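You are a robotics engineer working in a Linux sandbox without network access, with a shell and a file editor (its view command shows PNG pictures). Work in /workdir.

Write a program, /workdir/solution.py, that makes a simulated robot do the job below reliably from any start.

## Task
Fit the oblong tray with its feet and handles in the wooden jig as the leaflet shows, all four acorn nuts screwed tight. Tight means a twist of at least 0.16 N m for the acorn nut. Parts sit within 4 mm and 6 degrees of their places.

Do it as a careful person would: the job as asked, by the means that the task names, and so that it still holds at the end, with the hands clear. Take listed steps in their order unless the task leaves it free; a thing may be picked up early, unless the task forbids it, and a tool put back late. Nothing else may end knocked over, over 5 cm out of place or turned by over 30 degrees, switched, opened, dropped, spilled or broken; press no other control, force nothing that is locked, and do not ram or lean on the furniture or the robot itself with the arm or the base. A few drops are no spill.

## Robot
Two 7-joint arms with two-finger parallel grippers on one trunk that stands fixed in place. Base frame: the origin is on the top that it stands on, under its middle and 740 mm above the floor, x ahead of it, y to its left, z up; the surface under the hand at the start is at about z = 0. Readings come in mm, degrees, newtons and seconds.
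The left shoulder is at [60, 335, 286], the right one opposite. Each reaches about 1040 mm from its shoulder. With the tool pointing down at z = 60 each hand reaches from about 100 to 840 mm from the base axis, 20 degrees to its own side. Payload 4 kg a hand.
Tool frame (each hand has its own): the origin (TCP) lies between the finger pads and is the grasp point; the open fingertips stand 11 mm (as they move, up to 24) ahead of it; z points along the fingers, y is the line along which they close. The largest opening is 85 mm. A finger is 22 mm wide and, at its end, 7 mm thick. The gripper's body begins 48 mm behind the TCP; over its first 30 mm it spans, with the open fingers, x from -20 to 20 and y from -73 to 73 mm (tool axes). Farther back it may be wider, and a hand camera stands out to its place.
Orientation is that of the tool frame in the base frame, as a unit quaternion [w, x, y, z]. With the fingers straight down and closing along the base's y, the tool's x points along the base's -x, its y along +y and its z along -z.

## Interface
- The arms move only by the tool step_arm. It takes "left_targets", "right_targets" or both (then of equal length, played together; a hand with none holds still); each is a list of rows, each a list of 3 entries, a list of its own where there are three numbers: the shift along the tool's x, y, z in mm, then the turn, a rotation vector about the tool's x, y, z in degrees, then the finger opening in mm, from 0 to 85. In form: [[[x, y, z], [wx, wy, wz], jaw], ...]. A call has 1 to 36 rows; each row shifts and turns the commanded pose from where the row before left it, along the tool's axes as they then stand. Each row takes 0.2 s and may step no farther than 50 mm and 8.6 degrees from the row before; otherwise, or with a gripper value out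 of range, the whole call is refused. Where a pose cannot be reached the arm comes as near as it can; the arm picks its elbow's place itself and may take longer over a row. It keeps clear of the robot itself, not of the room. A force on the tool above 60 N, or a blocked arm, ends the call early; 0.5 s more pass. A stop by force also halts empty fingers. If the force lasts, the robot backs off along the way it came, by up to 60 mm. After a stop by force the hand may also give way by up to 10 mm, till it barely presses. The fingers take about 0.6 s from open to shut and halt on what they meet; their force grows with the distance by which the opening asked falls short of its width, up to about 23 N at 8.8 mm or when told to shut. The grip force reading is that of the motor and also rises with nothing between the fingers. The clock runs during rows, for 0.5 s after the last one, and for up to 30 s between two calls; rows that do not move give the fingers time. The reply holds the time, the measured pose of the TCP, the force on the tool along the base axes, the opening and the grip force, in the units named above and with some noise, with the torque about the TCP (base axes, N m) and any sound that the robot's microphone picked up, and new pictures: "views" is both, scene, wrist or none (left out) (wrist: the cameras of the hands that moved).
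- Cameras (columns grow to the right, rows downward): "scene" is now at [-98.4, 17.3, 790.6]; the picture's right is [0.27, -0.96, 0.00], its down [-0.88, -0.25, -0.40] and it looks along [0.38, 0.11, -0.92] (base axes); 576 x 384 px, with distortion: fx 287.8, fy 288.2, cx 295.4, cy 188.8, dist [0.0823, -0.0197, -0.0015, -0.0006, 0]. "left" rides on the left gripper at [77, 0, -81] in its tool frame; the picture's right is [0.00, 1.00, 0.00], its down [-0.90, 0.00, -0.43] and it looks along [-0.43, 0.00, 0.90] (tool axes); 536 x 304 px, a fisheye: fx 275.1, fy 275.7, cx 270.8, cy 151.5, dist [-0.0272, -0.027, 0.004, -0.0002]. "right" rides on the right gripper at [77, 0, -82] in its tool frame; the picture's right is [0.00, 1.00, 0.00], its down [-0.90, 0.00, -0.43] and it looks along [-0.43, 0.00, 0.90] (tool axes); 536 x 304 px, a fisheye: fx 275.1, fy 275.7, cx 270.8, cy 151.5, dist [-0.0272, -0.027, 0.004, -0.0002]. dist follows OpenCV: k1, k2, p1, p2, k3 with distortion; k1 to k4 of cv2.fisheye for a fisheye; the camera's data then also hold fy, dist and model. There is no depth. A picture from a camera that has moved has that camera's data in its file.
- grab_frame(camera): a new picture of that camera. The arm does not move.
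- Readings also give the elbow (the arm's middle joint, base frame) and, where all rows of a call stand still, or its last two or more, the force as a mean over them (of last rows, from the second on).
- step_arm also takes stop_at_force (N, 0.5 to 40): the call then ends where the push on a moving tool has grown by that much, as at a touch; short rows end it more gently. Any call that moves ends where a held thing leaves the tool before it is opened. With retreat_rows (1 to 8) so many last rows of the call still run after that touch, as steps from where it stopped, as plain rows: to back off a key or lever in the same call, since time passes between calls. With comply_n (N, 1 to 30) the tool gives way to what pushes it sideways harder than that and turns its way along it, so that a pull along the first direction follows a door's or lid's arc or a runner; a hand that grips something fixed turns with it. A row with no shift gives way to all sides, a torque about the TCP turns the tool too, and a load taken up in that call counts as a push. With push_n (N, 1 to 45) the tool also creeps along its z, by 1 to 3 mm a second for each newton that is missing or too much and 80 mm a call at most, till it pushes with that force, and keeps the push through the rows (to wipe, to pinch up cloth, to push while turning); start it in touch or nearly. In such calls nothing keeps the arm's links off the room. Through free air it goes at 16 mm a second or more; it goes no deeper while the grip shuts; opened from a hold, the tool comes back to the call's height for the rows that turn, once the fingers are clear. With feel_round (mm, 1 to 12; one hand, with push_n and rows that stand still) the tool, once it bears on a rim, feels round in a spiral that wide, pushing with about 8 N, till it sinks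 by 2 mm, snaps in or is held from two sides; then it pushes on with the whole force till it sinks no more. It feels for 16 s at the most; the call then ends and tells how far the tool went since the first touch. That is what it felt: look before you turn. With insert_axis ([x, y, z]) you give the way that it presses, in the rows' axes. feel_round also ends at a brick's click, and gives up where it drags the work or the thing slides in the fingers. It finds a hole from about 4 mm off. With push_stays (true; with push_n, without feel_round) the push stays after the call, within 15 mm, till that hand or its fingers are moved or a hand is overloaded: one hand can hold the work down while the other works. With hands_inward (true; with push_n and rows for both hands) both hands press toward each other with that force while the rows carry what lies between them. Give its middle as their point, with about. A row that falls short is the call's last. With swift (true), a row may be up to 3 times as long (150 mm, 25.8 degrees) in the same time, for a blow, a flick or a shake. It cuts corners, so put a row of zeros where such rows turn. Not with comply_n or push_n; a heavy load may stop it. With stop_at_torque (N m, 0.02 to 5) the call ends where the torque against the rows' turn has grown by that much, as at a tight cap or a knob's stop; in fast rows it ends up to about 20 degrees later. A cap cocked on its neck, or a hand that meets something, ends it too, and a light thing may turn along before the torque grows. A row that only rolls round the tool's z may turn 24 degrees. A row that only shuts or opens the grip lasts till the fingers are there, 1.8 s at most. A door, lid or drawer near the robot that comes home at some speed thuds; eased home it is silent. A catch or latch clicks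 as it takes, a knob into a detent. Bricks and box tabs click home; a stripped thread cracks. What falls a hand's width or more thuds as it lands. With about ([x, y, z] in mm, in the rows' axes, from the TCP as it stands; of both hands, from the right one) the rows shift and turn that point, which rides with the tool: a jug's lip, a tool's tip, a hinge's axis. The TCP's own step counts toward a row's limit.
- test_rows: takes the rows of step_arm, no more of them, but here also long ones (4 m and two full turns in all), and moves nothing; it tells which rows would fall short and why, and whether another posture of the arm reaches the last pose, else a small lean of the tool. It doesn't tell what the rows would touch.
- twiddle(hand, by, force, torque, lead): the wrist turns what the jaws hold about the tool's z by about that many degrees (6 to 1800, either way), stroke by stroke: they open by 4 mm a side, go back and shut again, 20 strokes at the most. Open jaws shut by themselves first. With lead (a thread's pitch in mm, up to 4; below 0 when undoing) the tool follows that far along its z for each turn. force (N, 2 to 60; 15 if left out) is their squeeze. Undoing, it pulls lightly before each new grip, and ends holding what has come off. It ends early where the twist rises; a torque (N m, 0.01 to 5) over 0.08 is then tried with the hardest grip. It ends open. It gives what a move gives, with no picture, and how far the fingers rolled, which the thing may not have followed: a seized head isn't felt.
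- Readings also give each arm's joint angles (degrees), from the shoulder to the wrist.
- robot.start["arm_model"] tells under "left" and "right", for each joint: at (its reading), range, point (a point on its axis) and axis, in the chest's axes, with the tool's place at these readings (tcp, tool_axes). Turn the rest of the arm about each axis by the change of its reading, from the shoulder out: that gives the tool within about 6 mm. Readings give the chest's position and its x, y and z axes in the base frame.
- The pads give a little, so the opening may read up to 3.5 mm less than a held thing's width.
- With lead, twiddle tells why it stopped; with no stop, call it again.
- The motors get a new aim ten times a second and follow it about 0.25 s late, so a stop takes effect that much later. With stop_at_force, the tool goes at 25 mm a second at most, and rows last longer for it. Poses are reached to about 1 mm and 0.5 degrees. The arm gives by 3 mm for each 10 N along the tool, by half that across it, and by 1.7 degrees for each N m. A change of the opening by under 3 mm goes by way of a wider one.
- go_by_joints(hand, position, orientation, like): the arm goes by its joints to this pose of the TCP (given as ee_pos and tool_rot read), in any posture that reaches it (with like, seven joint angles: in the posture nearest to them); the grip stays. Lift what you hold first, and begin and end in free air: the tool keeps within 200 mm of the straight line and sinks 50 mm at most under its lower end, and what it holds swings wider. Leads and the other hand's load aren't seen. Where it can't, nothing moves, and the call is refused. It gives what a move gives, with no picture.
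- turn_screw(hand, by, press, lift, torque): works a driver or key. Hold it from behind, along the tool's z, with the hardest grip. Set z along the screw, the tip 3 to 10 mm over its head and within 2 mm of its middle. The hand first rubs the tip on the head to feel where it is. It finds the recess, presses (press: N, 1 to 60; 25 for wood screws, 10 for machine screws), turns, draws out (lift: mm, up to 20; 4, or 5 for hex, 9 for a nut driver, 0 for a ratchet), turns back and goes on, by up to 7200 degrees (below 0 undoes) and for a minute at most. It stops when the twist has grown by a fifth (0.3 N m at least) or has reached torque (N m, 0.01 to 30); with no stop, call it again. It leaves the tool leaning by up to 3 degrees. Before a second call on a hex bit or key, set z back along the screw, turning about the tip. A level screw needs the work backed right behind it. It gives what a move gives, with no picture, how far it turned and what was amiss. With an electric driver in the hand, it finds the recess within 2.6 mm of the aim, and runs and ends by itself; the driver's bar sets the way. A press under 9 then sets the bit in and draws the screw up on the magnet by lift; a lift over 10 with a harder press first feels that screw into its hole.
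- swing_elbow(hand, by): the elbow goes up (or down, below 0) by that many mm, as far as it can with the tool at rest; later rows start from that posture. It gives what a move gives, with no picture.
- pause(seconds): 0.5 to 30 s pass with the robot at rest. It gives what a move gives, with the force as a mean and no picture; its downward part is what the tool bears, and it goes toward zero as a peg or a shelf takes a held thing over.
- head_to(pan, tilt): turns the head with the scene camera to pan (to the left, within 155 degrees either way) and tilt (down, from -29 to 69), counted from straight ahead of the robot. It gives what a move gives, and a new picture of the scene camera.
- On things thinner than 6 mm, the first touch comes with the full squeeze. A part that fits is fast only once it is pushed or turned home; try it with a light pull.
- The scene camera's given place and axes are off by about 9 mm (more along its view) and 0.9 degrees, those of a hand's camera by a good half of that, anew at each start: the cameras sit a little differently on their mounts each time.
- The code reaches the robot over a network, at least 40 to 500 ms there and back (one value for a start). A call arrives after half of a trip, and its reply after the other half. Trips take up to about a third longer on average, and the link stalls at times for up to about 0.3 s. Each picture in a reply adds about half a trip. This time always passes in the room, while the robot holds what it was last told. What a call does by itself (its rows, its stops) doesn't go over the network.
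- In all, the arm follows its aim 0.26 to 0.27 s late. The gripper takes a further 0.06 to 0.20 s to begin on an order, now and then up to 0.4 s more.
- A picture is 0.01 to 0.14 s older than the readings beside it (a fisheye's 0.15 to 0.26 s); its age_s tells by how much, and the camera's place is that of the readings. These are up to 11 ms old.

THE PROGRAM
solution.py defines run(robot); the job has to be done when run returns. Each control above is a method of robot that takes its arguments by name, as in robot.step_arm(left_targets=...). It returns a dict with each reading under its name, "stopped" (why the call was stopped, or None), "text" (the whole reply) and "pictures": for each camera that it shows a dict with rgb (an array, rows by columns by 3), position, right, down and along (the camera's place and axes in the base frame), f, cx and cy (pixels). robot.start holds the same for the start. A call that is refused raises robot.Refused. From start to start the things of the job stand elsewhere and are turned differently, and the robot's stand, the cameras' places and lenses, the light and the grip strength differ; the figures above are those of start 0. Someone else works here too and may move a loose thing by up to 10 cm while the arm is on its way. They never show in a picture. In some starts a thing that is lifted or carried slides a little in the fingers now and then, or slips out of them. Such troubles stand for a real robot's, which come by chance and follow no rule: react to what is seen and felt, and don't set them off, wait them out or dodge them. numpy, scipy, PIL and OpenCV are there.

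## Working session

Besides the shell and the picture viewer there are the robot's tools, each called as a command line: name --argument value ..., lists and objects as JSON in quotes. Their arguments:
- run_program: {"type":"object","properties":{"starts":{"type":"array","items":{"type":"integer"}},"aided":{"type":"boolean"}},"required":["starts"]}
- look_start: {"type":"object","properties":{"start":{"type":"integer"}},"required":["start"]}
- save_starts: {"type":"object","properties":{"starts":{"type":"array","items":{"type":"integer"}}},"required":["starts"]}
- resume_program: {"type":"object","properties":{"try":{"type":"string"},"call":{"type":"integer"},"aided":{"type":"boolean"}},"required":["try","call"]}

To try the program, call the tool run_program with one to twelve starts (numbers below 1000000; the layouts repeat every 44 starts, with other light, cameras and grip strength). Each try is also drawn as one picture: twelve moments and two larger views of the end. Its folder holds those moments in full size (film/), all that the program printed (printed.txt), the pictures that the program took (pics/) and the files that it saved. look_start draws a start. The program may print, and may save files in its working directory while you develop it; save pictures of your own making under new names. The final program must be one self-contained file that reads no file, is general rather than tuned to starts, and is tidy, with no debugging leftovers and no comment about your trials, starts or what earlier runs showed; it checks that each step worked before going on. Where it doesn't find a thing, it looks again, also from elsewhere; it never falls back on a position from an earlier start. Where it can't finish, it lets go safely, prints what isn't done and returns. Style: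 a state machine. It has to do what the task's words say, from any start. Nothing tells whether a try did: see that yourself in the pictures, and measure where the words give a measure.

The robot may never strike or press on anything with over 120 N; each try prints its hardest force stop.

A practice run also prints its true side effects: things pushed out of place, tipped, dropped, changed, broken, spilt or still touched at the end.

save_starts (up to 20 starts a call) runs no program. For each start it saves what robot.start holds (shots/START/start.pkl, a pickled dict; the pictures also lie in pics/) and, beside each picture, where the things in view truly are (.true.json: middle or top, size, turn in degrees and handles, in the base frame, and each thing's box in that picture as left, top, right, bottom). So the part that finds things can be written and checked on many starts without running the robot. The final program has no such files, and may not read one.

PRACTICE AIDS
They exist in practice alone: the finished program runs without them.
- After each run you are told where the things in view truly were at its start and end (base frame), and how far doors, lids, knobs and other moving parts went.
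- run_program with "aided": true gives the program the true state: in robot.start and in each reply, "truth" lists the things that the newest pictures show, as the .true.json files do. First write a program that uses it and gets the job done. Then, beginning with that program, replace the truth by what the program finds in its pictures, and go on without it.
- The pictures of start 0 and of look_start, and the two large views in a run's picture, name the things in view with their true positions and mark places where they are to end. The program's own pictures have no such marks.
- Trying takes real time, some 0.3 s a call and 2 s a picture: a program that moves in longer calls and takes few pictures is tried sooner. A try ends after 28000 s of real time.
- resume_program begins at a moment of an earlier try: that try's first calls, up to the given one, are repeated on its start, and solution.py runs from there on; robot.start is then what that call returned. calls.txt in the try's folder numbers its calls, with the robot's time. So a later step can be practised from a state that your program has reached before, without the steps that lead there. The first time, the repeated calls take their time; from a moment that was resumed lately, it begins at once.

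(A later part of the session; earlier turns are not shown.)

```bash
cd /workdir && ls && wc -l src/*.py && cat src/a_head.py && cat src/g_bench.py
```

```text
bak
build.py
dev
pics
runs
shots
solution.py
src
start0
tmp
    89 src/a_head.py
    72 src/b_shapes.py
   114 src/c_body.py
   170 src/d_view.py
   169 src/e_fit.py
    94 src/f_find.py
   141 src/g_bench.py
   204 src/h_plan.py
   159 src/i_arm.py
   174 src/j_grasp.py
   286 src/k_spot.py
   129 src/l_motion.py
   578 src/m_job.py
  2379 total
"""Fits the footed tray together in its jig: four feet, the tray, two handles, four acorn nuts.

Lengths are in mm and angles in degrees.  A pose is a 4 x 4 matrix in the base frame.
"""
import itertools
from collections import Counter
from contextlib import suppress
from dataclasses import dataclass, field
from functools import cached_property, lru_cache

import cv2
import numpy as np
from scipy.spatial.distance import cdist
from scipy.spatial.transform import Rotation


# ---------------------------------------------------------------- poses

def vec(*values):
    return np.array(values, float)


def shift(x=0.0, y=0.0, z=0.0):
    pose = np.eye(4)
    pose[:3, 3] = x, y, z
    return pose


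def turn(x=0.0, y=0.0, z=0.0):
    """A turn about the origin, given as a rotation vector."""
    pose = np.eye(4)
    pose[:3, :3] = cv2.Rodrigues(np.radians(vec(x, y, z)))[0]
    return pose


def upright(x, y, z=0.0, yaw=0.0):
    return shift(x, y, z) @ turn(z=yaw)


def inverse(pose):
    result = np.eye(4)
    result[:3, :3] = pose[:3, :3].T
    result[:3, 3] = -pose[:3, :3].T @ pose[:3, 3]
    return result


def carry(pose, points):
    """The points of a pose's own frame, in the frame that the pose is given in."""
    return np.asarray(points, float) @ pose[:3, :3].T + pose[:3, 3]


def nudged(pose, twist):
    """The pose, shifted by twist[:3] and turned about its own origin by twist[3:], on the outer axes."""
    result = turn(*twist[3:]) @ pose
    result[:3, 3] = pose[:3, 3] + twist[:3]
    return result


def twist_between(start, end):
    """The twist that nudges one pose into the other."""
    rotation = Rotation.from_matrix(end[:3, :3] @ start[:3, :3].T)
    return np.r_[end[:3, 3] - start[:3, 3], rotation.as_rotvec(degrees=True)]


def gap(one, other):
    """How far apart two poses are: distance and angle."""
    twist = twist_between(one, other)
    return np.linalg.norm(twist[:3]), np.linalg.norm(twist[3:])


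def place(pose):
    return pose[:3, 3].copy()


def yaw_of(pose):
    return np.degrees(np.arctan2(pose[1, 0], pose[0, 0]))


def tilt_of(pose):
    return np.degrees(np.arccos(np.clip(pose[2, 2], -1, 1)))


def apart(one, other):
    """The level distance between two poses."""
    return np.linalg.norm(one[:2, 3] - other[:2, 3])


def unit(vectors):
    return vectors / (np.linalg.norm(vectors, axis=-1, keepdims=True) + 1e-12)


# ---------------------------------------------------------------- what stands where

def block(low, high, frame=np.eye(4)):
    """A box, as the pose of its middle and its half sizes."""
    low, high = vec(*low), vec(*high)
    return frame @ shift(*(low + high) / 2), (high - low) / 2


def rim_block(first, last):
    run = last - first
    half = np.linalg.norm(run) / 2
    frame = upright(*(first + last) / 2, np.degrees(np.arctan2(run[1], run[0]))) @ turn(x=30)
    return block((-half, -1.5, -13), (half, 1.5, 13), frame)


# What the arms keep clear of, with a margin round the leaflet and before the wall.
BLOCKS = {
    'foot': [block((-11.5, -11.5, 0), (11.5, 11.5, 31.5)), block((-3, -3, 31), (3, 3, 47.5))],
    'nut': [block((-11, -11, 0), (11, 11, 29))],
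    'handle': [block((-10, -62, 0), (10, 62, 3.5)), block((-5, -24, 0), (5, 24, 51))],
    'tray': [block((-120, -75, 0), (120, 75, 3))] + [rim_block(*ends) for ends in ring(oval(143, 93.5, 12, 20))],
    'jig': [block((-JIG_HALF[0], -JIG_HALF[1], 0), (*JIG_HALF, JIG_TOP))],
    'leaflet': [block((-228, -14, -150), (228, 40, 165), SHEET), block((-228, 0, 0), (228, 110, 200))],
    'wall': [block((-2000, 5, 0), (2000, 500, 2000))],
    'table': [block((-2000, -2000, -100), (2000, 2000, -2))],
}


@dataclass(eq=False)
class Thing:
    kind: str
    pose: np.ndarray
    quality: float = 0.0    # how well it has been seen
    sure: bool = False      # whether it is more than a hint
    tries: int = 0          # how often a hand has gone for it
    set_aside: bool = False

    @property
    def centre(self):
        return carry(self.pose, middle(self.kind))

    @property
    def fallen(self):
        return self.kind != 'tray' and tilt_of(self.pose) > 25

    @property
    def astray(self):
        """Whether it does anything but stand on the table."""
        return tilt_of(self.pose) > 1 or abs(self.pose[2, 3]) > 1


@dataclass(eq=False)
class Slot:
    """A part's place in the assembly."""
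    kind: str
    pose: np.ndarray
    name: str
    filled: bool = False
    tight: bool = False
    tries: int = 0

    @property
    def entry(self):
        """The pose in which its part is let go of."""
        return self.pose @ shift(z=THREAD * (self.kind == 'nut'))

    @property
    def done(self):
        return self.filled and (self.tight or self.kind != 'nut')

    def holds(self, part):
        """Whether a part has come to rest right here; a nut may still stand on the tip of its stud."""
        if part.kind == self.kind == 'nut':
            return apart(part.pose, self.pose) < 6 and part.pose[2, 3] > self.pose[2, 3] - 2 and not part.fallen
        turns = wrapped(yaw_of(part.pose) - yaw_of(self.pose), SYMMETRY[self.kind])
        return (part.kind == self.kind and gap(part.pose, self.pose)[0] < 2.8
                and max(abs(turns), tilt_of(part.pose)) < (7 if self.kind == 'foot' else 2.5))


SEAT_HEIGHT = {'foot': POCKET_FLOOR, 'tray': 43.0, 'handle': 46.0, 'nut': 49.7}
SYMMETRY = {'foot': 90, 'tray': 180, 'handle': 180, 'nut': 30}
TRAY_FLOOR = 3.0
THREAD = 6.3    # the depth that a nut is screwed down by, at 1 mm a turn


def slots_of(jig):
    """The assembly's places, in the leaflet's order."""
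    spots = {'foot': STUDS, 'tray': [(0, 0)], 'handle': [(STUD_X, 0), (-STUD_X, 0)], 'nut': STUDS}
    return [Slot(kind, jig @ shift(x, y, SEAT_HEIGHT[kind]), f'{kind} {number}' if kind != 'tray' else kind)
            for kind in spots for number, (x, y) in enumerate(spots[kind], 1)]


def tray_radius(tray, points, margin=0.0):
    """Under 1 for points above or below the tray, 1 at that margin round its rim."""
    return np.sum((carry(inverse(tray), points)[..., :2] / (150 + margin, 100 + margin)) ** 4, -1) ** 0.25


@dataclass
class Bench:
    top: np.ndarray     # for each cell of the floor plan, how far it lies inside the table's edge
    jig: np.ndarray
    leaflet: np.ndarray
    wall: np.ndarray
    loose: list = field(default_factory=list)
    slots: list = field(default_factory=list)
    doubt: float = 0.0  # added to the margin round the leaflet
    untouched: bool = True

    def next_slot(self):
        return next((slot for slot in self.slots if not slot.done), None)

    def missing(self):
        """The kinds of which a part is neither in its slot nor sure to lie anywhere."""
        wanted = Counter(slot.kind for slot in self.slots if not slot.filled)
        return set(wanted - Counter(part.kind for part in self.loose if part.sure))

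    def small_parts(self):
        return [part for part in self.loose if part.kind != 'tray']

    def parts(self, kind=None):
        """The parts whose places are known, loose or fitted."""
        return [part for part in self.loose + [slot for slot in self.slots if slot.filled] if kind in (None, part.kind)]

    def blocks(self, without=()):
        things = [('table', np.eye(4)), ('wall', self.wall), ('leaflet', self.leaflet), ('jig', self.jig)]
        things += [(part.kind, part.pose) for part in self.parts() if part not in without]
        poses, halves = zip(*[(pose @ frame, half + self.doubt * (kind == 'leaflet'))
                              for kind, pose in things for frame, half in BLOCKS[kind]])
        return np.array(poses), np.array(halves)

    def over_jig(self, points):
        return np.all(np.abs(carry(inverse(self.jig), points)[..., :2]) < JIG_HALF, -1)

    def level(self, points):
        """The height of what a small part would rest on at these points."""
        heights = np.where(self.over_jig(points), JIG_TOP, 0.0)
        for tray in self.parts('tray'):
            heights = np.where(tray_radius(tray.pose, points) < 0.95, tray.pose[2, 3] + TRAY_FLOOR, heights)
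        return heights
```

```bash
cd /workdir && cat src/m_job.py
```

```text
# ---------------------------------------------------------------- the job

HEAD_POSES = ((0, 62), (-35, 58), (35, 58), (0, 45), (-75, 60), (75, 60))
CATCH = {'foot': 7.0, 'tray': 15.5, 'handle': 12.5, 'nut': 2.5}     # how high over its seat a part can catch
PLAY = {'foot': 2.0, 'tray': 3.5, 'handle': 10.5, 'nut': 1.3}        # how high over its seat it still counts as in
SLIDE = 8.0         # how far a part may have slid down in the fingers
NUT_HEIGHT = 29.0
TWISTS = (0.24, 0.21, 0.19)     # N m; a weak grip may slide at the higher ones
MOST_TRIES = 12     # at one part or slot
MOST_MISHAPS = 45
MOST_STEPS = 1200
PATIENCE = 5000     # seconds
BAD_NUMBERS = (ArithmeticError, LookupError, ValueError, cv2.error)     # what a useless picture can lead to


@dataclass
class Task:
    """A part on its way to a slot or, with no slot, to a free place on the table."""
    part: Thing
    slot: Slot = None
    transfer: Transfer = None
    arm: Arm = None
    misses: int = 0
    stroke: Stroke = None
    turned: float = 0.0


class Job:
    """The state machine: each state is a method that returns the next one, or None at the end."""

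    def __init__(self, robot):
        self.rig = Rig(robot)
        self.bench = self.motion = self.task = self.scene = None
        self.stage = 'foot'     # the kind of part whose step has been begun
        self.upset = False      # whether something may have disturbed the assembly
        self.hunt, self.studied = None, []
        self.mishaps = 0

    def run(self):
        state, deadline = self.survey, self.rig.reading['time'] + PATIENCE
        for _ in range(MOST_STEPS):
            if not state or self.rig.reading['time'] > deadline or self.mishaps > MOST_MISHAPS:
                break
            try:
                state = state()
            except (Mishap, *BAD_NUMBERS) as mishap:
                print(mishap)
                self.mishaps += 1
                state = self.recover
        self.finish()

    # ---- getting to know the bench

    def survey(self):
        """Finds the table, the jig, the leaflet and the wall with the head camera."""
        for arm in self.rig.arms:
            arm.unwind()
        for pan, tilt in HEAD_POSES:
            self.rig.call('head_to', pan=pan, tilt=tilt)
            self.scene = self.rig.look('scene')
            top = find_table(self.scene)
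            jig = search(self.scene, 'jig', (top > 70) & cells_near(vec(450, 0), 550))
            leaflet = jig and jig.match > 0.4 and self.find_leaflet(top, jig.pose)
            if leaflet:
                self.bench = Bench(top, jig.pose, leaflet.pose, find_wall(self.scene, jig.pose, leaflet.pose), doubt=25)
                self.motion = Motion(self.rig, self.bench)
                return self.measure_jig
        raise Mishap('the jig and the leaflet are not to be seen')

    def find_leaflet(self, top, jig):
        return search(self.scene, 'leaflet', (top > 40) & cells_near(place(jig), 600) & ~cells_near(place(jig), 170))

    def measure_jig(self):
        """Looks at both ends of the jig from all round, which gives its place and how each camera sits."""
        bench, views = self.bench, []
        for arm in self.rig.arms:
            self.motion.looks.clear()
            for number, spin in enumerate((45, 135, 225, 315)):
                for end in (STUD_X, -STUD_X)[::(-1) ** number]:
                    target = carry(bench.jig, (end, 0, JIG_TOP))
                    yaw = stance_of(arm.side, shift(*target) @ DOWN)[0] + OUTWARD[arm.side] * spin
                    with suppress(NoWay):
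                        views.append(self.motion.visit(target, (235, 290), [arm], (yaw, yaw - 25, yaw + 25)))
        nearer = search(views[0], 'jig', cells_near(place(bench.jig), 80)) if views else None
        bench.jig, matches = calibrate(nearer.pose if nearer else bench.jig, views + [self.scene])
        for name in SIDES:
            if sum(match > 0.6 for view, match in zip(views, matches) if view.camera is self.rig.cameras[name]) < 3:
                raise Mishap(f'the {name} camera has not got the measure of the jig')
        bench.top, bench.slots, bench.doubt = find_table(self.scene), slots_of(bench.jig), 0
        leaflet = self.find_leaflet(bench.top, bench.jig)
        rough = leaflet.pose if leaflet else bench.leaflet
        bench.leaflet = fit('leaflet', rough, views, FLAT, (22, 14, 8, 5, 3, 2)).pose
        bench.wall = find_wall(self.scene, bench.jig, bench.leaflet)
        self.overlook(self.scene)
        for view in views:
            self.notice(view)
        return self.choose

    def overlook(self, view):
        """Takes hints of where the tray and the small parts are from the head camera."""
        bench = self.bench
        if 'tray' in bench.missing():
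            hidden = behind_leaflet(bench.leaflet, place(view.lens.pose), np.dstack([FLOOR_PLAN, 0 * bench.top]))
            tray = search(view, 'tray', (bench.top > 70) & ~hidden)
            if tray:
                bench.loose = bench.small_parts() + [Thing('tray', tray.pose)]
        notice(view, bench, lambda point: True)

    def notice(self, view):
        notice(view, self.bench, lambda point: view.sharpness(point) > 0.65)

    # ---- accounting for the parts

    def hints(self):
        """The hints that are worth a closer look."""
        least = 0 if self.bench.missing() else WELL_SEEN
        return [part for part in self.bench.loose if not part.sure and part.quality >= least
                and sum(np.linalg.norm((part.centre - point)[:2]) < 30 for point in self.studied) < 3]

    def take_stock(self):
        """Follows up the hints and, while a part is missing, looks further afield."""
        hints, missing = self.hints(), self.bench.missing()
        if hints:
            best = max(hints, key=lambda hint: (hint.kind == 'tray', hint.quality + 0.3 * (hint.kind in missing)))
            self.task = Task(best)
            return self.study
        if not missing:
            return self.choose
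        self.hunt = self.hunt or self.look_further()
        for _ in self.hunt:
            return self.take_stock
        print(f'not to be found: a {" and a ".join(sorted(missing))}')
        return None

    def look_further(self):
        """Yields after each look: from the head, then from the hands all over the table; then it doubts every part."""
        points = FLOOR_PLAN[::20, ::20].reshape(-1, 2)
        reach = np.min([np.linalg.norm(points - shoulder[:2], axis=1) for shoulder in SHOULDER.values()], 0)
        points = points[(plan_value(self.bench.top, points) > 0) & (reach < 900)]
        for _ in range(2):
            for arm in self.rig.arms:
                self.motion.rest(arm)
            for pan, tilt in HEAD_POSES:
                self.rig.call('head_to', pan=pan, tilt=tilt)
                self.overlook(self.rig.look('scene'))
            yield
            for point in sorted(points, key=lambda point: np.linalg.norm(point - place(self.bench.jig)[:2])):
                with suppress(NoWay):
                    self.notice(self.motion.visit(vec(*point, 0), (300, 360)))
                    yield
            for part in self.bench.loose:
                part.sure = False
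            self.studied = []
            yield

    def study(self):
        """Looks at a hint from several sides, until it is plain what lies there and how."""
        bench, hint = self.bench, self.task.part
        point, views, found = hint.centre, [], None
        self.studied.append(point)
        with suppress(NoWay):
            while len(views) < 3 and not (found and found.kind != 'nut'):
                views.append(self.motion.visit(point, (290, 350, 420) if hint.kind == 'tray' else (220, 270, 340)))
                if bench.untouched and hint.kind != 'tray':
                    self.notice(views[-1])
                    if hint.sure or hint not in bench.loose:
                        return self.take_stock
                if len(views) > 1:
                    found = self.make_out(views, hint)
        bench.loose.remove(hint)
        if found:
            hint.kind, hint.pose, hint.quality, hint.sure = found.kind, found.pose, 1.0, True
            self.admit(hint)
        for view in views:
            self.notice(view)
        return self.take_stock

    def make_out(self, views, hint):
        """What the views show at a hint, or None; a nut may have fallen onto a stud, where the handle half hides it."""
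        if hint.kind == 'tray':
            return examine_tray(views, hint.pose)
        for slot in self.bench.slots:
            if self.stage == slot.kind == 'nut' and not slot.filled and apart(slot.pose, hint.pose) < 60:
                if sum(self.shows(view, slot) for view in views) > 1:
                    return Thing('nut', slot.entry)
        return examine(views, self.bench, hint.centre)

    def admit(self, part):
        """Enters a part that has been made out: in its slot if it has come to rest right there, else as a loose one."""
        for slot in self.bench.slots:
            if not slot.filled and slot.holds(part) and slot.kind == self.bench.next_slot().kind:
                slot.filled = True
                return
        self.bench.loose.append(part)

    # ---- deciding what comes next

    def choose(self):
        """Clears away what has gone astray, then picks the next slot in the leaflet's order and a part for it."""
        bench, slot = self.bench, self.bench.next_slot()
        bench.doubt = 0
        if bench.missing() or self.hints():
            return self.take_stock
        bench.loose, self.hunt = [part for part in bench.loose if part.sure], None
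        covered = any(part.kind == 'tray' and part.astray for part in bench.loose)
        if not covered and (self.upset or (slot and slot.kind) != self.stage):
            return self.inspect
        if not slot or slot.tries >= MOST_TRIES:
            return None
        for part in sorted(bench.loose, key=lambda part: part.kind != 'tray'):
            if (part.astray or self.in_the_way(part)) and part.tries < MOST_TRIES and self.take_on(part, None):
                self.upset = part.astray
                return self.approach
        if slot.filled:
            self.task = Task(None, slot)
            return self.reach_nut
        parts = sorted((part for part in bench.loose if part.kind == slot.kind and part.tries < MOST_TRIES),
                       key=lambda part: apart(part.pose, slot.pose) + 150 * part.tries - 1000 * part.set_aside)
        for goal, part in itertools.product((slot, None), parts):
            if self.take_on(part, goal):
                return self.approach
        slot.tries += 2
        for part in parts:
            part.sure = False
        raise Mishap(f'no hand can pick up a {slot.kind}')

    def in_the_way(self, part):
        """Whether the tray is due, and would hit or cover a small part."""
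        ends = carry(part.pose, [(0, -20, 0), (0, 20, 0)]) if part.kind == 'handle' else part.centre
        return (self.stage == 'tray' and part.kind != 'tray' and not part.set_aside
                and np.min(tray_radius(self.bench.jig, ends, 45)) < 1)

    def take_on(self, part, slot):
        """Plans a part's way to a slot, or with no slot to a free place; returns whether there is one."""
        usual = [holds_of(part.kind, part.fallen)]
        if not slot:
            places = self.motion.free_places(part.kind, part.centre, [part])
            transfer = self.motion.plan(part, usual, places)
            if not transfer and part.kind != 'tray':
                transfer = self.plan_rescue(part, places)
        elif part.kind == 'tray' or not part.astray:
            most_skew = np.inf if part.set_aside or part.kind == 'tray' else 1
            transfer = self.motion.plan(part, usual, equivalents(part.kind, slot.entry), part.kind == 'nut', most_skew)
        else:
            return False
        if transfer:
            self.task = Task(part, slot, transfer, self.rig.arms[SIDES.index(transfer.side)])
        return bool(transfer)

    def plan_rescue(self, part, places):
        """Plans to move a cornered part into the open just as it lies; for that the hand may go nearer the leaflet."""
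        self.bench.doubt = -8
        transfer = self.motion.plan(part, list(makeshift_holds(part)), places @ as_it_lies(part.kind, part.pose))
        if not transfer:
            self.bench.doubt = 0
        return transfer

    # ---- picking up

    def approach(self):
        """Brings the open hand near the part and looks whether it is still where it was seen."""
        task, part = self.task, self.task.part
        part.tries += 1
        pick = part.pose @ task.transfer.grasp
        self.motion.go(task.arm, pick @ shift(z=-HOVER), task.transfer.holds.opening)
        pose = relocate(self.rig.look(task.arm.side), part)
        if pose is not None:
            (distance, angle), part.pose = gap(part.pose, pose), pose
            return self.grasp if distance < 5 and angle < 8 else self.choose
        if part.tries % 3 == 0:     # it has been made out here again and again, so this view is a poor one
            return self.grasp
        part.sure, part.quality, self.studied = False, 0.5, []
        self.motion.tried.append(pick)
        return self.choose

    def grasp(self):
        """Closes the fingers on the part, notes how it sits in them, and lifts it."""
        arm, part = self.task.arm, self.task.part
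        holds, tool = self.task.transfer.holds, part.pose @ self.task.transfer.grasp
        part.sure, part.quality, self.bench.untouched, self.studied = False, 0.5, False, []
        self.motion.tried.append(tool)
        arm.move(tool @ shift(z=-42))
        arm.move(tool @ shift(z=-12), 4, stop_at_force=4)
        arm.glide(tool, 2, stop_at_force=4)
        if gap(arm.tool, tool)[0] > 3.5:
            raise Mishap(f'the fingers have met something beside the {part.kind}')
        if part.kind == 'tray' and part.tries % 3 and relocate(self.rig.look(arm.side), part) is None:
            raise Mishap('the tray is not where it was')
        arm.grip(0)
        if not max(1.2, holds.width - 3 - 4 * part.fallen) < arm.width < holds.width + 3.5 + 4 * part.fallen:
            raise Mishap(f'the fingers have missed the {part.kind}')
        arm.load = Load(part.kind, inverse(arm.tool) @ self.gripped(arm, part), arm.width)
        self.bench.loose.remove(part)
        arm.move(shift(z=12) @ arm.aim, 4)
        return self.carry

    def gripped(self, arm, part):
        """The pose of a part that the fingers have just closed on."""
        if part.kind == 'tray':
            return part.pose
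        centred = shift(*-arm.tool[:3, 1] * carry(inverse(arm.tool), part.centre)[1]) @ part.pose
        found = fit(part.kind, part.pose, [self.rig.look(arm.side)], (3, 3, 0, 0, 0, 6), (7, 4, 3, 2, 1.5))
        if found.match < 0.25 and part.tries % 3 and not part.astray:
            raise Mishap(f'the {part.kind} is not where it was')
        return found.pose if found.match > 0.6 else centred

    # ---- putting in

    def carry(self):
        """Takes the part to just over its goal."""
        task, arm = self.task, self.task.arm
        kind, goal = arm.load.kind, task.transfer.goal
        self.motion.go(arm, shift(z=CATCH[kind] + 16 if task.slot else 25) @ goal @ inverse(arm.load.pose))
        if not task.slot:
            return self.set_down
        if task.misses and kind in ('foot', 'nut'):
            self.check_hold(arm)
        return self.line_up_tray if kind == 'tray' else self.seat

    def check_hold(self, arm):
        """Looks at the foot or nut in the fingers, in which it may have slid down."""
        view, pose = self.rig.look(arm.side), arm.tool @ arm.load.pose
        level = turn(z=yaw_of(arm.tool @ turn(z=90)) - 90)
        found = max((fit(arm.load.kind, shift(z=-drop) @ pose, [view], (1, 0.4, 5, 0.5, 2, 4), axes=level)
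                     for drop in (0, 3, 6, 9, 12)), key=lambda found: found.snug)
        if found.match > 0.65:
            arm.load.pose = inverse(arm.tool) @ found.pose

    def line_up_tray(self):
        """Measures the tray's holes with the free hand's camera and brings them over the studs."""
        arm, goal = self.task.arm, self.task.transfer.goal
        viewer, view = self.rig.other(arm), None
        for height, needed in zip((32, 24, 22, 22, 22, 22, 22, 22), np.linspace(0.7, 0.35, 8)):
            view = self.rig.look(viewer.side) if view else self.motion.visit(carry(goal, (0, 0, 32)), (240, 290, 340))
            held = arm.tool @ arm.load.pose
            outline = fit('tray', held, [view], (6, 6, 6, 4, 4, 3), (16, 10, 6, 4, 3, 2, 1.5), axes=goal)
            holes = fit('holes', outline.pose, [view], (2, 2, 1.5, 0.6, 0.6, 1), (4, 3, 2, 1.5, 1.5), axes=goal)
            if holes.match * holes.seen < needed:
                view = None
                continue
            change = gap(holes.pose, held)
            arm.load.pose = inverse(arm.tool) @ holes.pose
            arm.move(shift(z=height) @ goal @ inverse(arm.load.pose), 4)
            if height < 30 and change[0] < 1.2 and change[1] < 0.8:
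                return self.seat
        raise Mishap("the tray's holes can't be lined up")

    def seat(self):
        """Lowers the part into its slot, feeling round where it catches."""
        task, arm = self.task, self.task.arm
        kind, goal = arm.load.kind, task.transfer.goal
        tool = goal @ inverse(arm.load.pose)

        def lower():
            height = (arm.tool @ arm.load.pose)[2, 3] - goal[2, 3]
            arm.glide(shift(z=-height - 3) @ arm.aim, 0.7, stop_at_force=2.5)
            return (arm.tool @ arm.load.pose)[2, 3] - goal[2, 3]

        for height in (9, 5.5, 3) if kind != 'tray' else (3,):
            if arm.glide(shift(z=CATCH[kind] + height) @ tool, 3, stop_at_force=3):
                break
        first = height = lower()
        for radius in (1.2, 2.2, None):
            if -2.2 < height <= PLAY[kind] or 0 < height < first - 0.75 * CATCH[kind] and kind != 'nut':
                return self.release
            if radius and 0 < height < CATCH[kind] + SLIDE:
                self.feel_round(arm, shift(z=height) @ goal, radius)
                height = lower()
        task.slot.tries += 1
        task.misses += 1
        arm.move(shift(z=CATCH[kind] + 16 - height) @ arm.aim, 2)
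        if task.misses > 1:
            raise Mishap(f'the {task.slot.name} does not go in')
        return self.carry

    def feel_round(self, arm, centre, radius):
        """Presses the held part down lightly and moves it round in a widening spiral, with a little waggle."""
        waggle = 2.5 * (1 + self.task.misses) if arm.load.kind == 'foot' else 0.4
        poses = [shift(*radius * min(1, n / 16) * vec(np.cos(n * np.pi / 4), np.sin(n * np.pi / 4)))
                 @ centre @ turn(z=waggle * np.sin(n * np.pi / 6)) @ inverse(arm.load.pose) for n in range(1, 25)]
        downward = (-arm.aim[2, :3]).round(4).tolist()
        arm.play(poses + [centre @ inverse(arm.load.pose)] * 3, push_n=3, insert_axis=downward)

    def unload(self, arm):
        """Enters the part that leaves the fingers as a hint, until it has been seen again."""
        part = self.task.part
        part.pose, arm.load = arm.tool @ arm.load.pose, None
        self.bench.loose.append(part)

    def let_go(self, arm, opening):
        self.unload(arm)
        arm.grip(opening)
        arm.move(arm.aim @ shift(z=-40), 6)

    def release(self):
        """Lets go of a part that is in, and looks whether it stays there; a nut is felt for as it is screwed down."""
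        arm, slot = self.task.arm, self.task.slot
        if slot.kind == 'nut':
            pivot, angles = arm.tool @ arm.load.pose, np.linspace(0, FIRST_TURN, 7)[1:]
            arm.play([shift(z=-angle / 360) @ turned_about(pivot, angle) @ arm.aim for angle in angles])
        self.let_go(arm, holds_of(slot.kind).release)
        slot.filled = True
        self.bench.loose.remove(self.task.part)
        if slot.kind != 'nut':
            self.confirm(slot, self.rig.look(arm.side))
        return self.choose

    def set_down(self):
        """Lowers the part until it touches the table and lets go of it, to be picked up afresh."""
        task, arm = self.task, self.task.arm
        tool = task.transfer.goal @ inverse(arm.load.pose)
        arm.glide(shift(z=10) @ tool, 3, stop_at_force=2.5) or arm.glide(shift(z=-12) @ tool, 1.2, stop_at_force=2.5)
        if arm.tool[2, 3] - tool[2, 3] > 16 and task.misses < 4:
            task.misses += 1
            self.bench.loose.append(Thing('nut', task.transfer.goal))
            raise Mishap(f'something is under the {arm.load.kind}')
        task.part.set_aside = True
        self.let_go(arm, min(OPEN, arm.width + 14))
        return self.choose

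    # ---- checking

    def shows(self, view, slot):
        """Whether the view shows the part in its slot."""
        found = fit(slot.kind, slot.entry, [view], (2, 2, 0, 0, 0, 2), (5, 3, 2, 1.5))
        distance, angle = gap(found.pose, slot.entry)
        return found.match > 0.45 and found.seen > 0.3 and distance < (2.8 if slot.kind == 'foot' else 4) and angle < 5

    def confirm(self, slot, view):
        """Makes sure that the part is in its slot, by that view or by up to three more from other sides."""
        target, distances = carry(slot.pose, middle(slot.kind)), (290, 350) if slot.kind == 'tray' else (200, 250, 300)
        with suppress(NoWay):
            if self.shows(view, slot) or any(self.shows(self.motion.visit(target, distances), slot) for _ in range(3)):
                return
        self.vacate(slot)

    def vacate(self, slot):
        """Gives up a part that isn't in its slot after all; it is then looked for round there."""
        slot.filled = False
        slot.tries += 1
        self.bench.loose.append(Thing(slot.kind, slot.pose, 0.5))
        raise Mishap(f'the {slot.name} has not stayed in its place')

    def inspect(self):
        """Looks over the uppermost parts of the assembly before the next step covers them, or after an upset."""
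        filled, due = [slot for slot in self.bench.slots if slot.filled], self.bench.next_slot()
        if filled and filled[-1].kind != 'nut':
            view = self.motion.visit(carry(self.bench.jig, (0, 0, 40)), (270, 320, 380))
            for slot in filled:
                if slot.kind == filled[-1].kind:
                    self.confirm(slot, view)
            self.notice(view)
        self.stage, self.upset = due and due.kind, False
        return self.choose

    # ---- screwing

    def reach_nut(self):
        """Brings a hand's open fingers down round the nut that is to be screwed."""
        task, slot = self.task, self.task.slot
        slot.tries += 1
        options = [(stroke.cost + 0.6 * arm.resting, arm, stroke) for arm in self.rig.arms
                   for stroke in strokes(self.motion.space(arm, [slot]), slot.pose, arm.aim)]
        for _, arm, stroke in sorted(options, key=lambda option: option[0])[:8]:
            with suppress(NoWay):
                self.motion.go(arm, stroke.at(stroke.first) @ shift(z=-40), STROKE_OPENING + 3)
                if self.motion.allows(arm, [stroke.at(roll) for roll in np.linspace(stroke.first, stroke.last, 9)]):
                    task.arm, task.stroke = arm, stroke
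                    for back, step in ((26, 6), (12, 3), (0, 2)):
                        arm.move(stroke.at(stroke.first) @ shift(z=-back), step, stop_at_force=4)
                    return self.run_down
        raise Mishap(f'no hand can turn the {slot.name}')

    def run_down(self):
        """Turns the nut in short strokes beside the handle until it resists."""
        task, arm, stroke = self.task, self.task.arm, self.task.stroke
        while task.turned < 1.6 * THREAD * 360:
            poses, jaws = [], []
            for roll in (stroke.roll_of(arm.aim), stroke.last, stroke.last):
                back, onward = stroke.rows(roll, stroke.first), stroke.rows(stroke.first, stroke.last)
                poses += back + onward
                jaws += [STROKE_OPENING] * len(back) + [0] * len(onward)
            if arm.play(poses, jaws, stop_at_torque=0.12):
                return self.tighten
            task.turned += 3 * (stroke.last - stroke.first)
            if abs(arm.width - holds_of('nut').width) > 3:
                self.vacate(task.slot)
        return self.tighten

    def tighten(self):
        """Twists the nut with the hardest grip until the wrist feels that it is tight."""
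        task, arm, stroke = self.task, self.task.arm, self.task.stroke
        roll = float(np.clip(-12, stroke.first, stroke.last - 24))
        for _ in range(3):
            arm.grip(STROKE_OPENING)
            arm.play(stroke.rows(stroke.roll_of(arm.aim), roll))
            twist = TWISTS[min(task.misses, len(TWISTS) - 1)]
            reply = self.rig.call('twiddle', hand=arm.side, by=24, force=60, torque=twist, lead=1)
            arm.resume()
            arm.jaw = arm.width
            if 'rose to the torque' in (reply['stopped'] or ''):
                return self.gauge
        task.misses += 1
        if task.misses > 5:
            raise Mishap(f'the {task.slot.name} does not get tight')
        return self.run_down

    def gauge(self):
        """Touches the tight nut's top, to make sure that it has come all the way down."""
        arm, slot, stroke = self.task.arm, self.task.slot, self.task.stroke
        tool = stroke.at(stroke.roll_of(arm.aim))
        arm.move(tool @ shift(z=-40), 6)
        arm.grip(0)
        touched = arm.glide(tool @ shift(z=-15), 1.5, stop_at_force=2.5)
        top = carry(inverse(slot.pose), carry(arm.tool, (0, 0, TIP)))[2]
        slot.tight = bool(touched) and top < NUT_HEIGHT + THREAD / 2
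        arm.move(tool @ shift(z=-50), 6)
        if not slot.tight:
            raise Mishap(f'the {slot.name} binds before it is down')
        return self.choose

    # ---- when something has gone wrong

    def recover(self):
        """Frees the hands: a part that is still held is set down, one that has fallen is looked for."""
        if not self.bench or not self.bench.slots:
            return self.survey
        self.upset, self.hunt, self.studied = True, None, []
        for arm in self.rig.arms:
            if arm.load and not arm.holding:
                self.unload(arm)
                part = self.task.part
                part.pose = upright(*part.centre[:2], 0, yaw_of(part.pose))
                part.pose[2, 3] = self.bench.level(part.centre) if part.kind != 'tray' else 0
            if not arm.load and arm.tool[2, 3] < 110:
                arm.grip(max(arm.jaw, min(OPEN, arm.width + 11)))
                arm.glide(arm.aim @ shift(z=-40), 5)
        return self.put_away if any(arm.load for arm in self.rig.arms) else self.choose

    def put_away(self):
        """Takes the held part to a free place on the table, upright if that can be done."""
        task, arm = self.task, self.task.arm
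        places = self.motion.free_places(arm.load.kind, place(arm.tool))
        for goals in (places, places @ as_it_lies(arm.load.kind, arm.tool @ arm.load.pose)) if len(places) else ():
            tools = goals @ inverse(arm.load.pose)
            costs = place_costs(self.motion.space(arm), tools, round(arm.width + 14)) + swing(tools, arm.aim)
            for index in np.argsort(costs)[:min(12, np.count_nonzero(np.isfinite(costs)))]:
                with suppress(NoWay):
                    self.motion.go(arm, shift(z=25) @ tools[index])
                    task.slot, task.transfer.goal = None, goals[index]
                    return self.carry
        print(f'there is no free place for the {arm.load.kind}')
        self.lay_down(arm)
        return self.choose

    def lay_down(self, arm):
        """Lowers the held part onto whatever is under it and lets go."""
        arm.glide(shift(z=-arm.aim[2, 3]) @ arm.aim, 3, stop_at_force=3)
        self.let_go(arm, min(OPEN, arm.width + 12))

    def finish(self):
        """Lets go of anything still held, takes the hands clear and tells what isn't done."""
        for arm in self.rig.arms:
            with suppress(Mishap):
                if arm.load:
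                    self.lay_down(arm)
            with suppress(Mishap):
                if self.motion:
                    self.motion.rest(arm)
        slots = self.bench.slots if self.bench else []
        undone = [slot.name for slot in slots if not slot.done] if slots else ['everything']
        print('not done: ' + ', '.join(undone) if undone else 'the tray is fitted and its four nuts are tight')


def run(robot):
    Job(robot).run()
```

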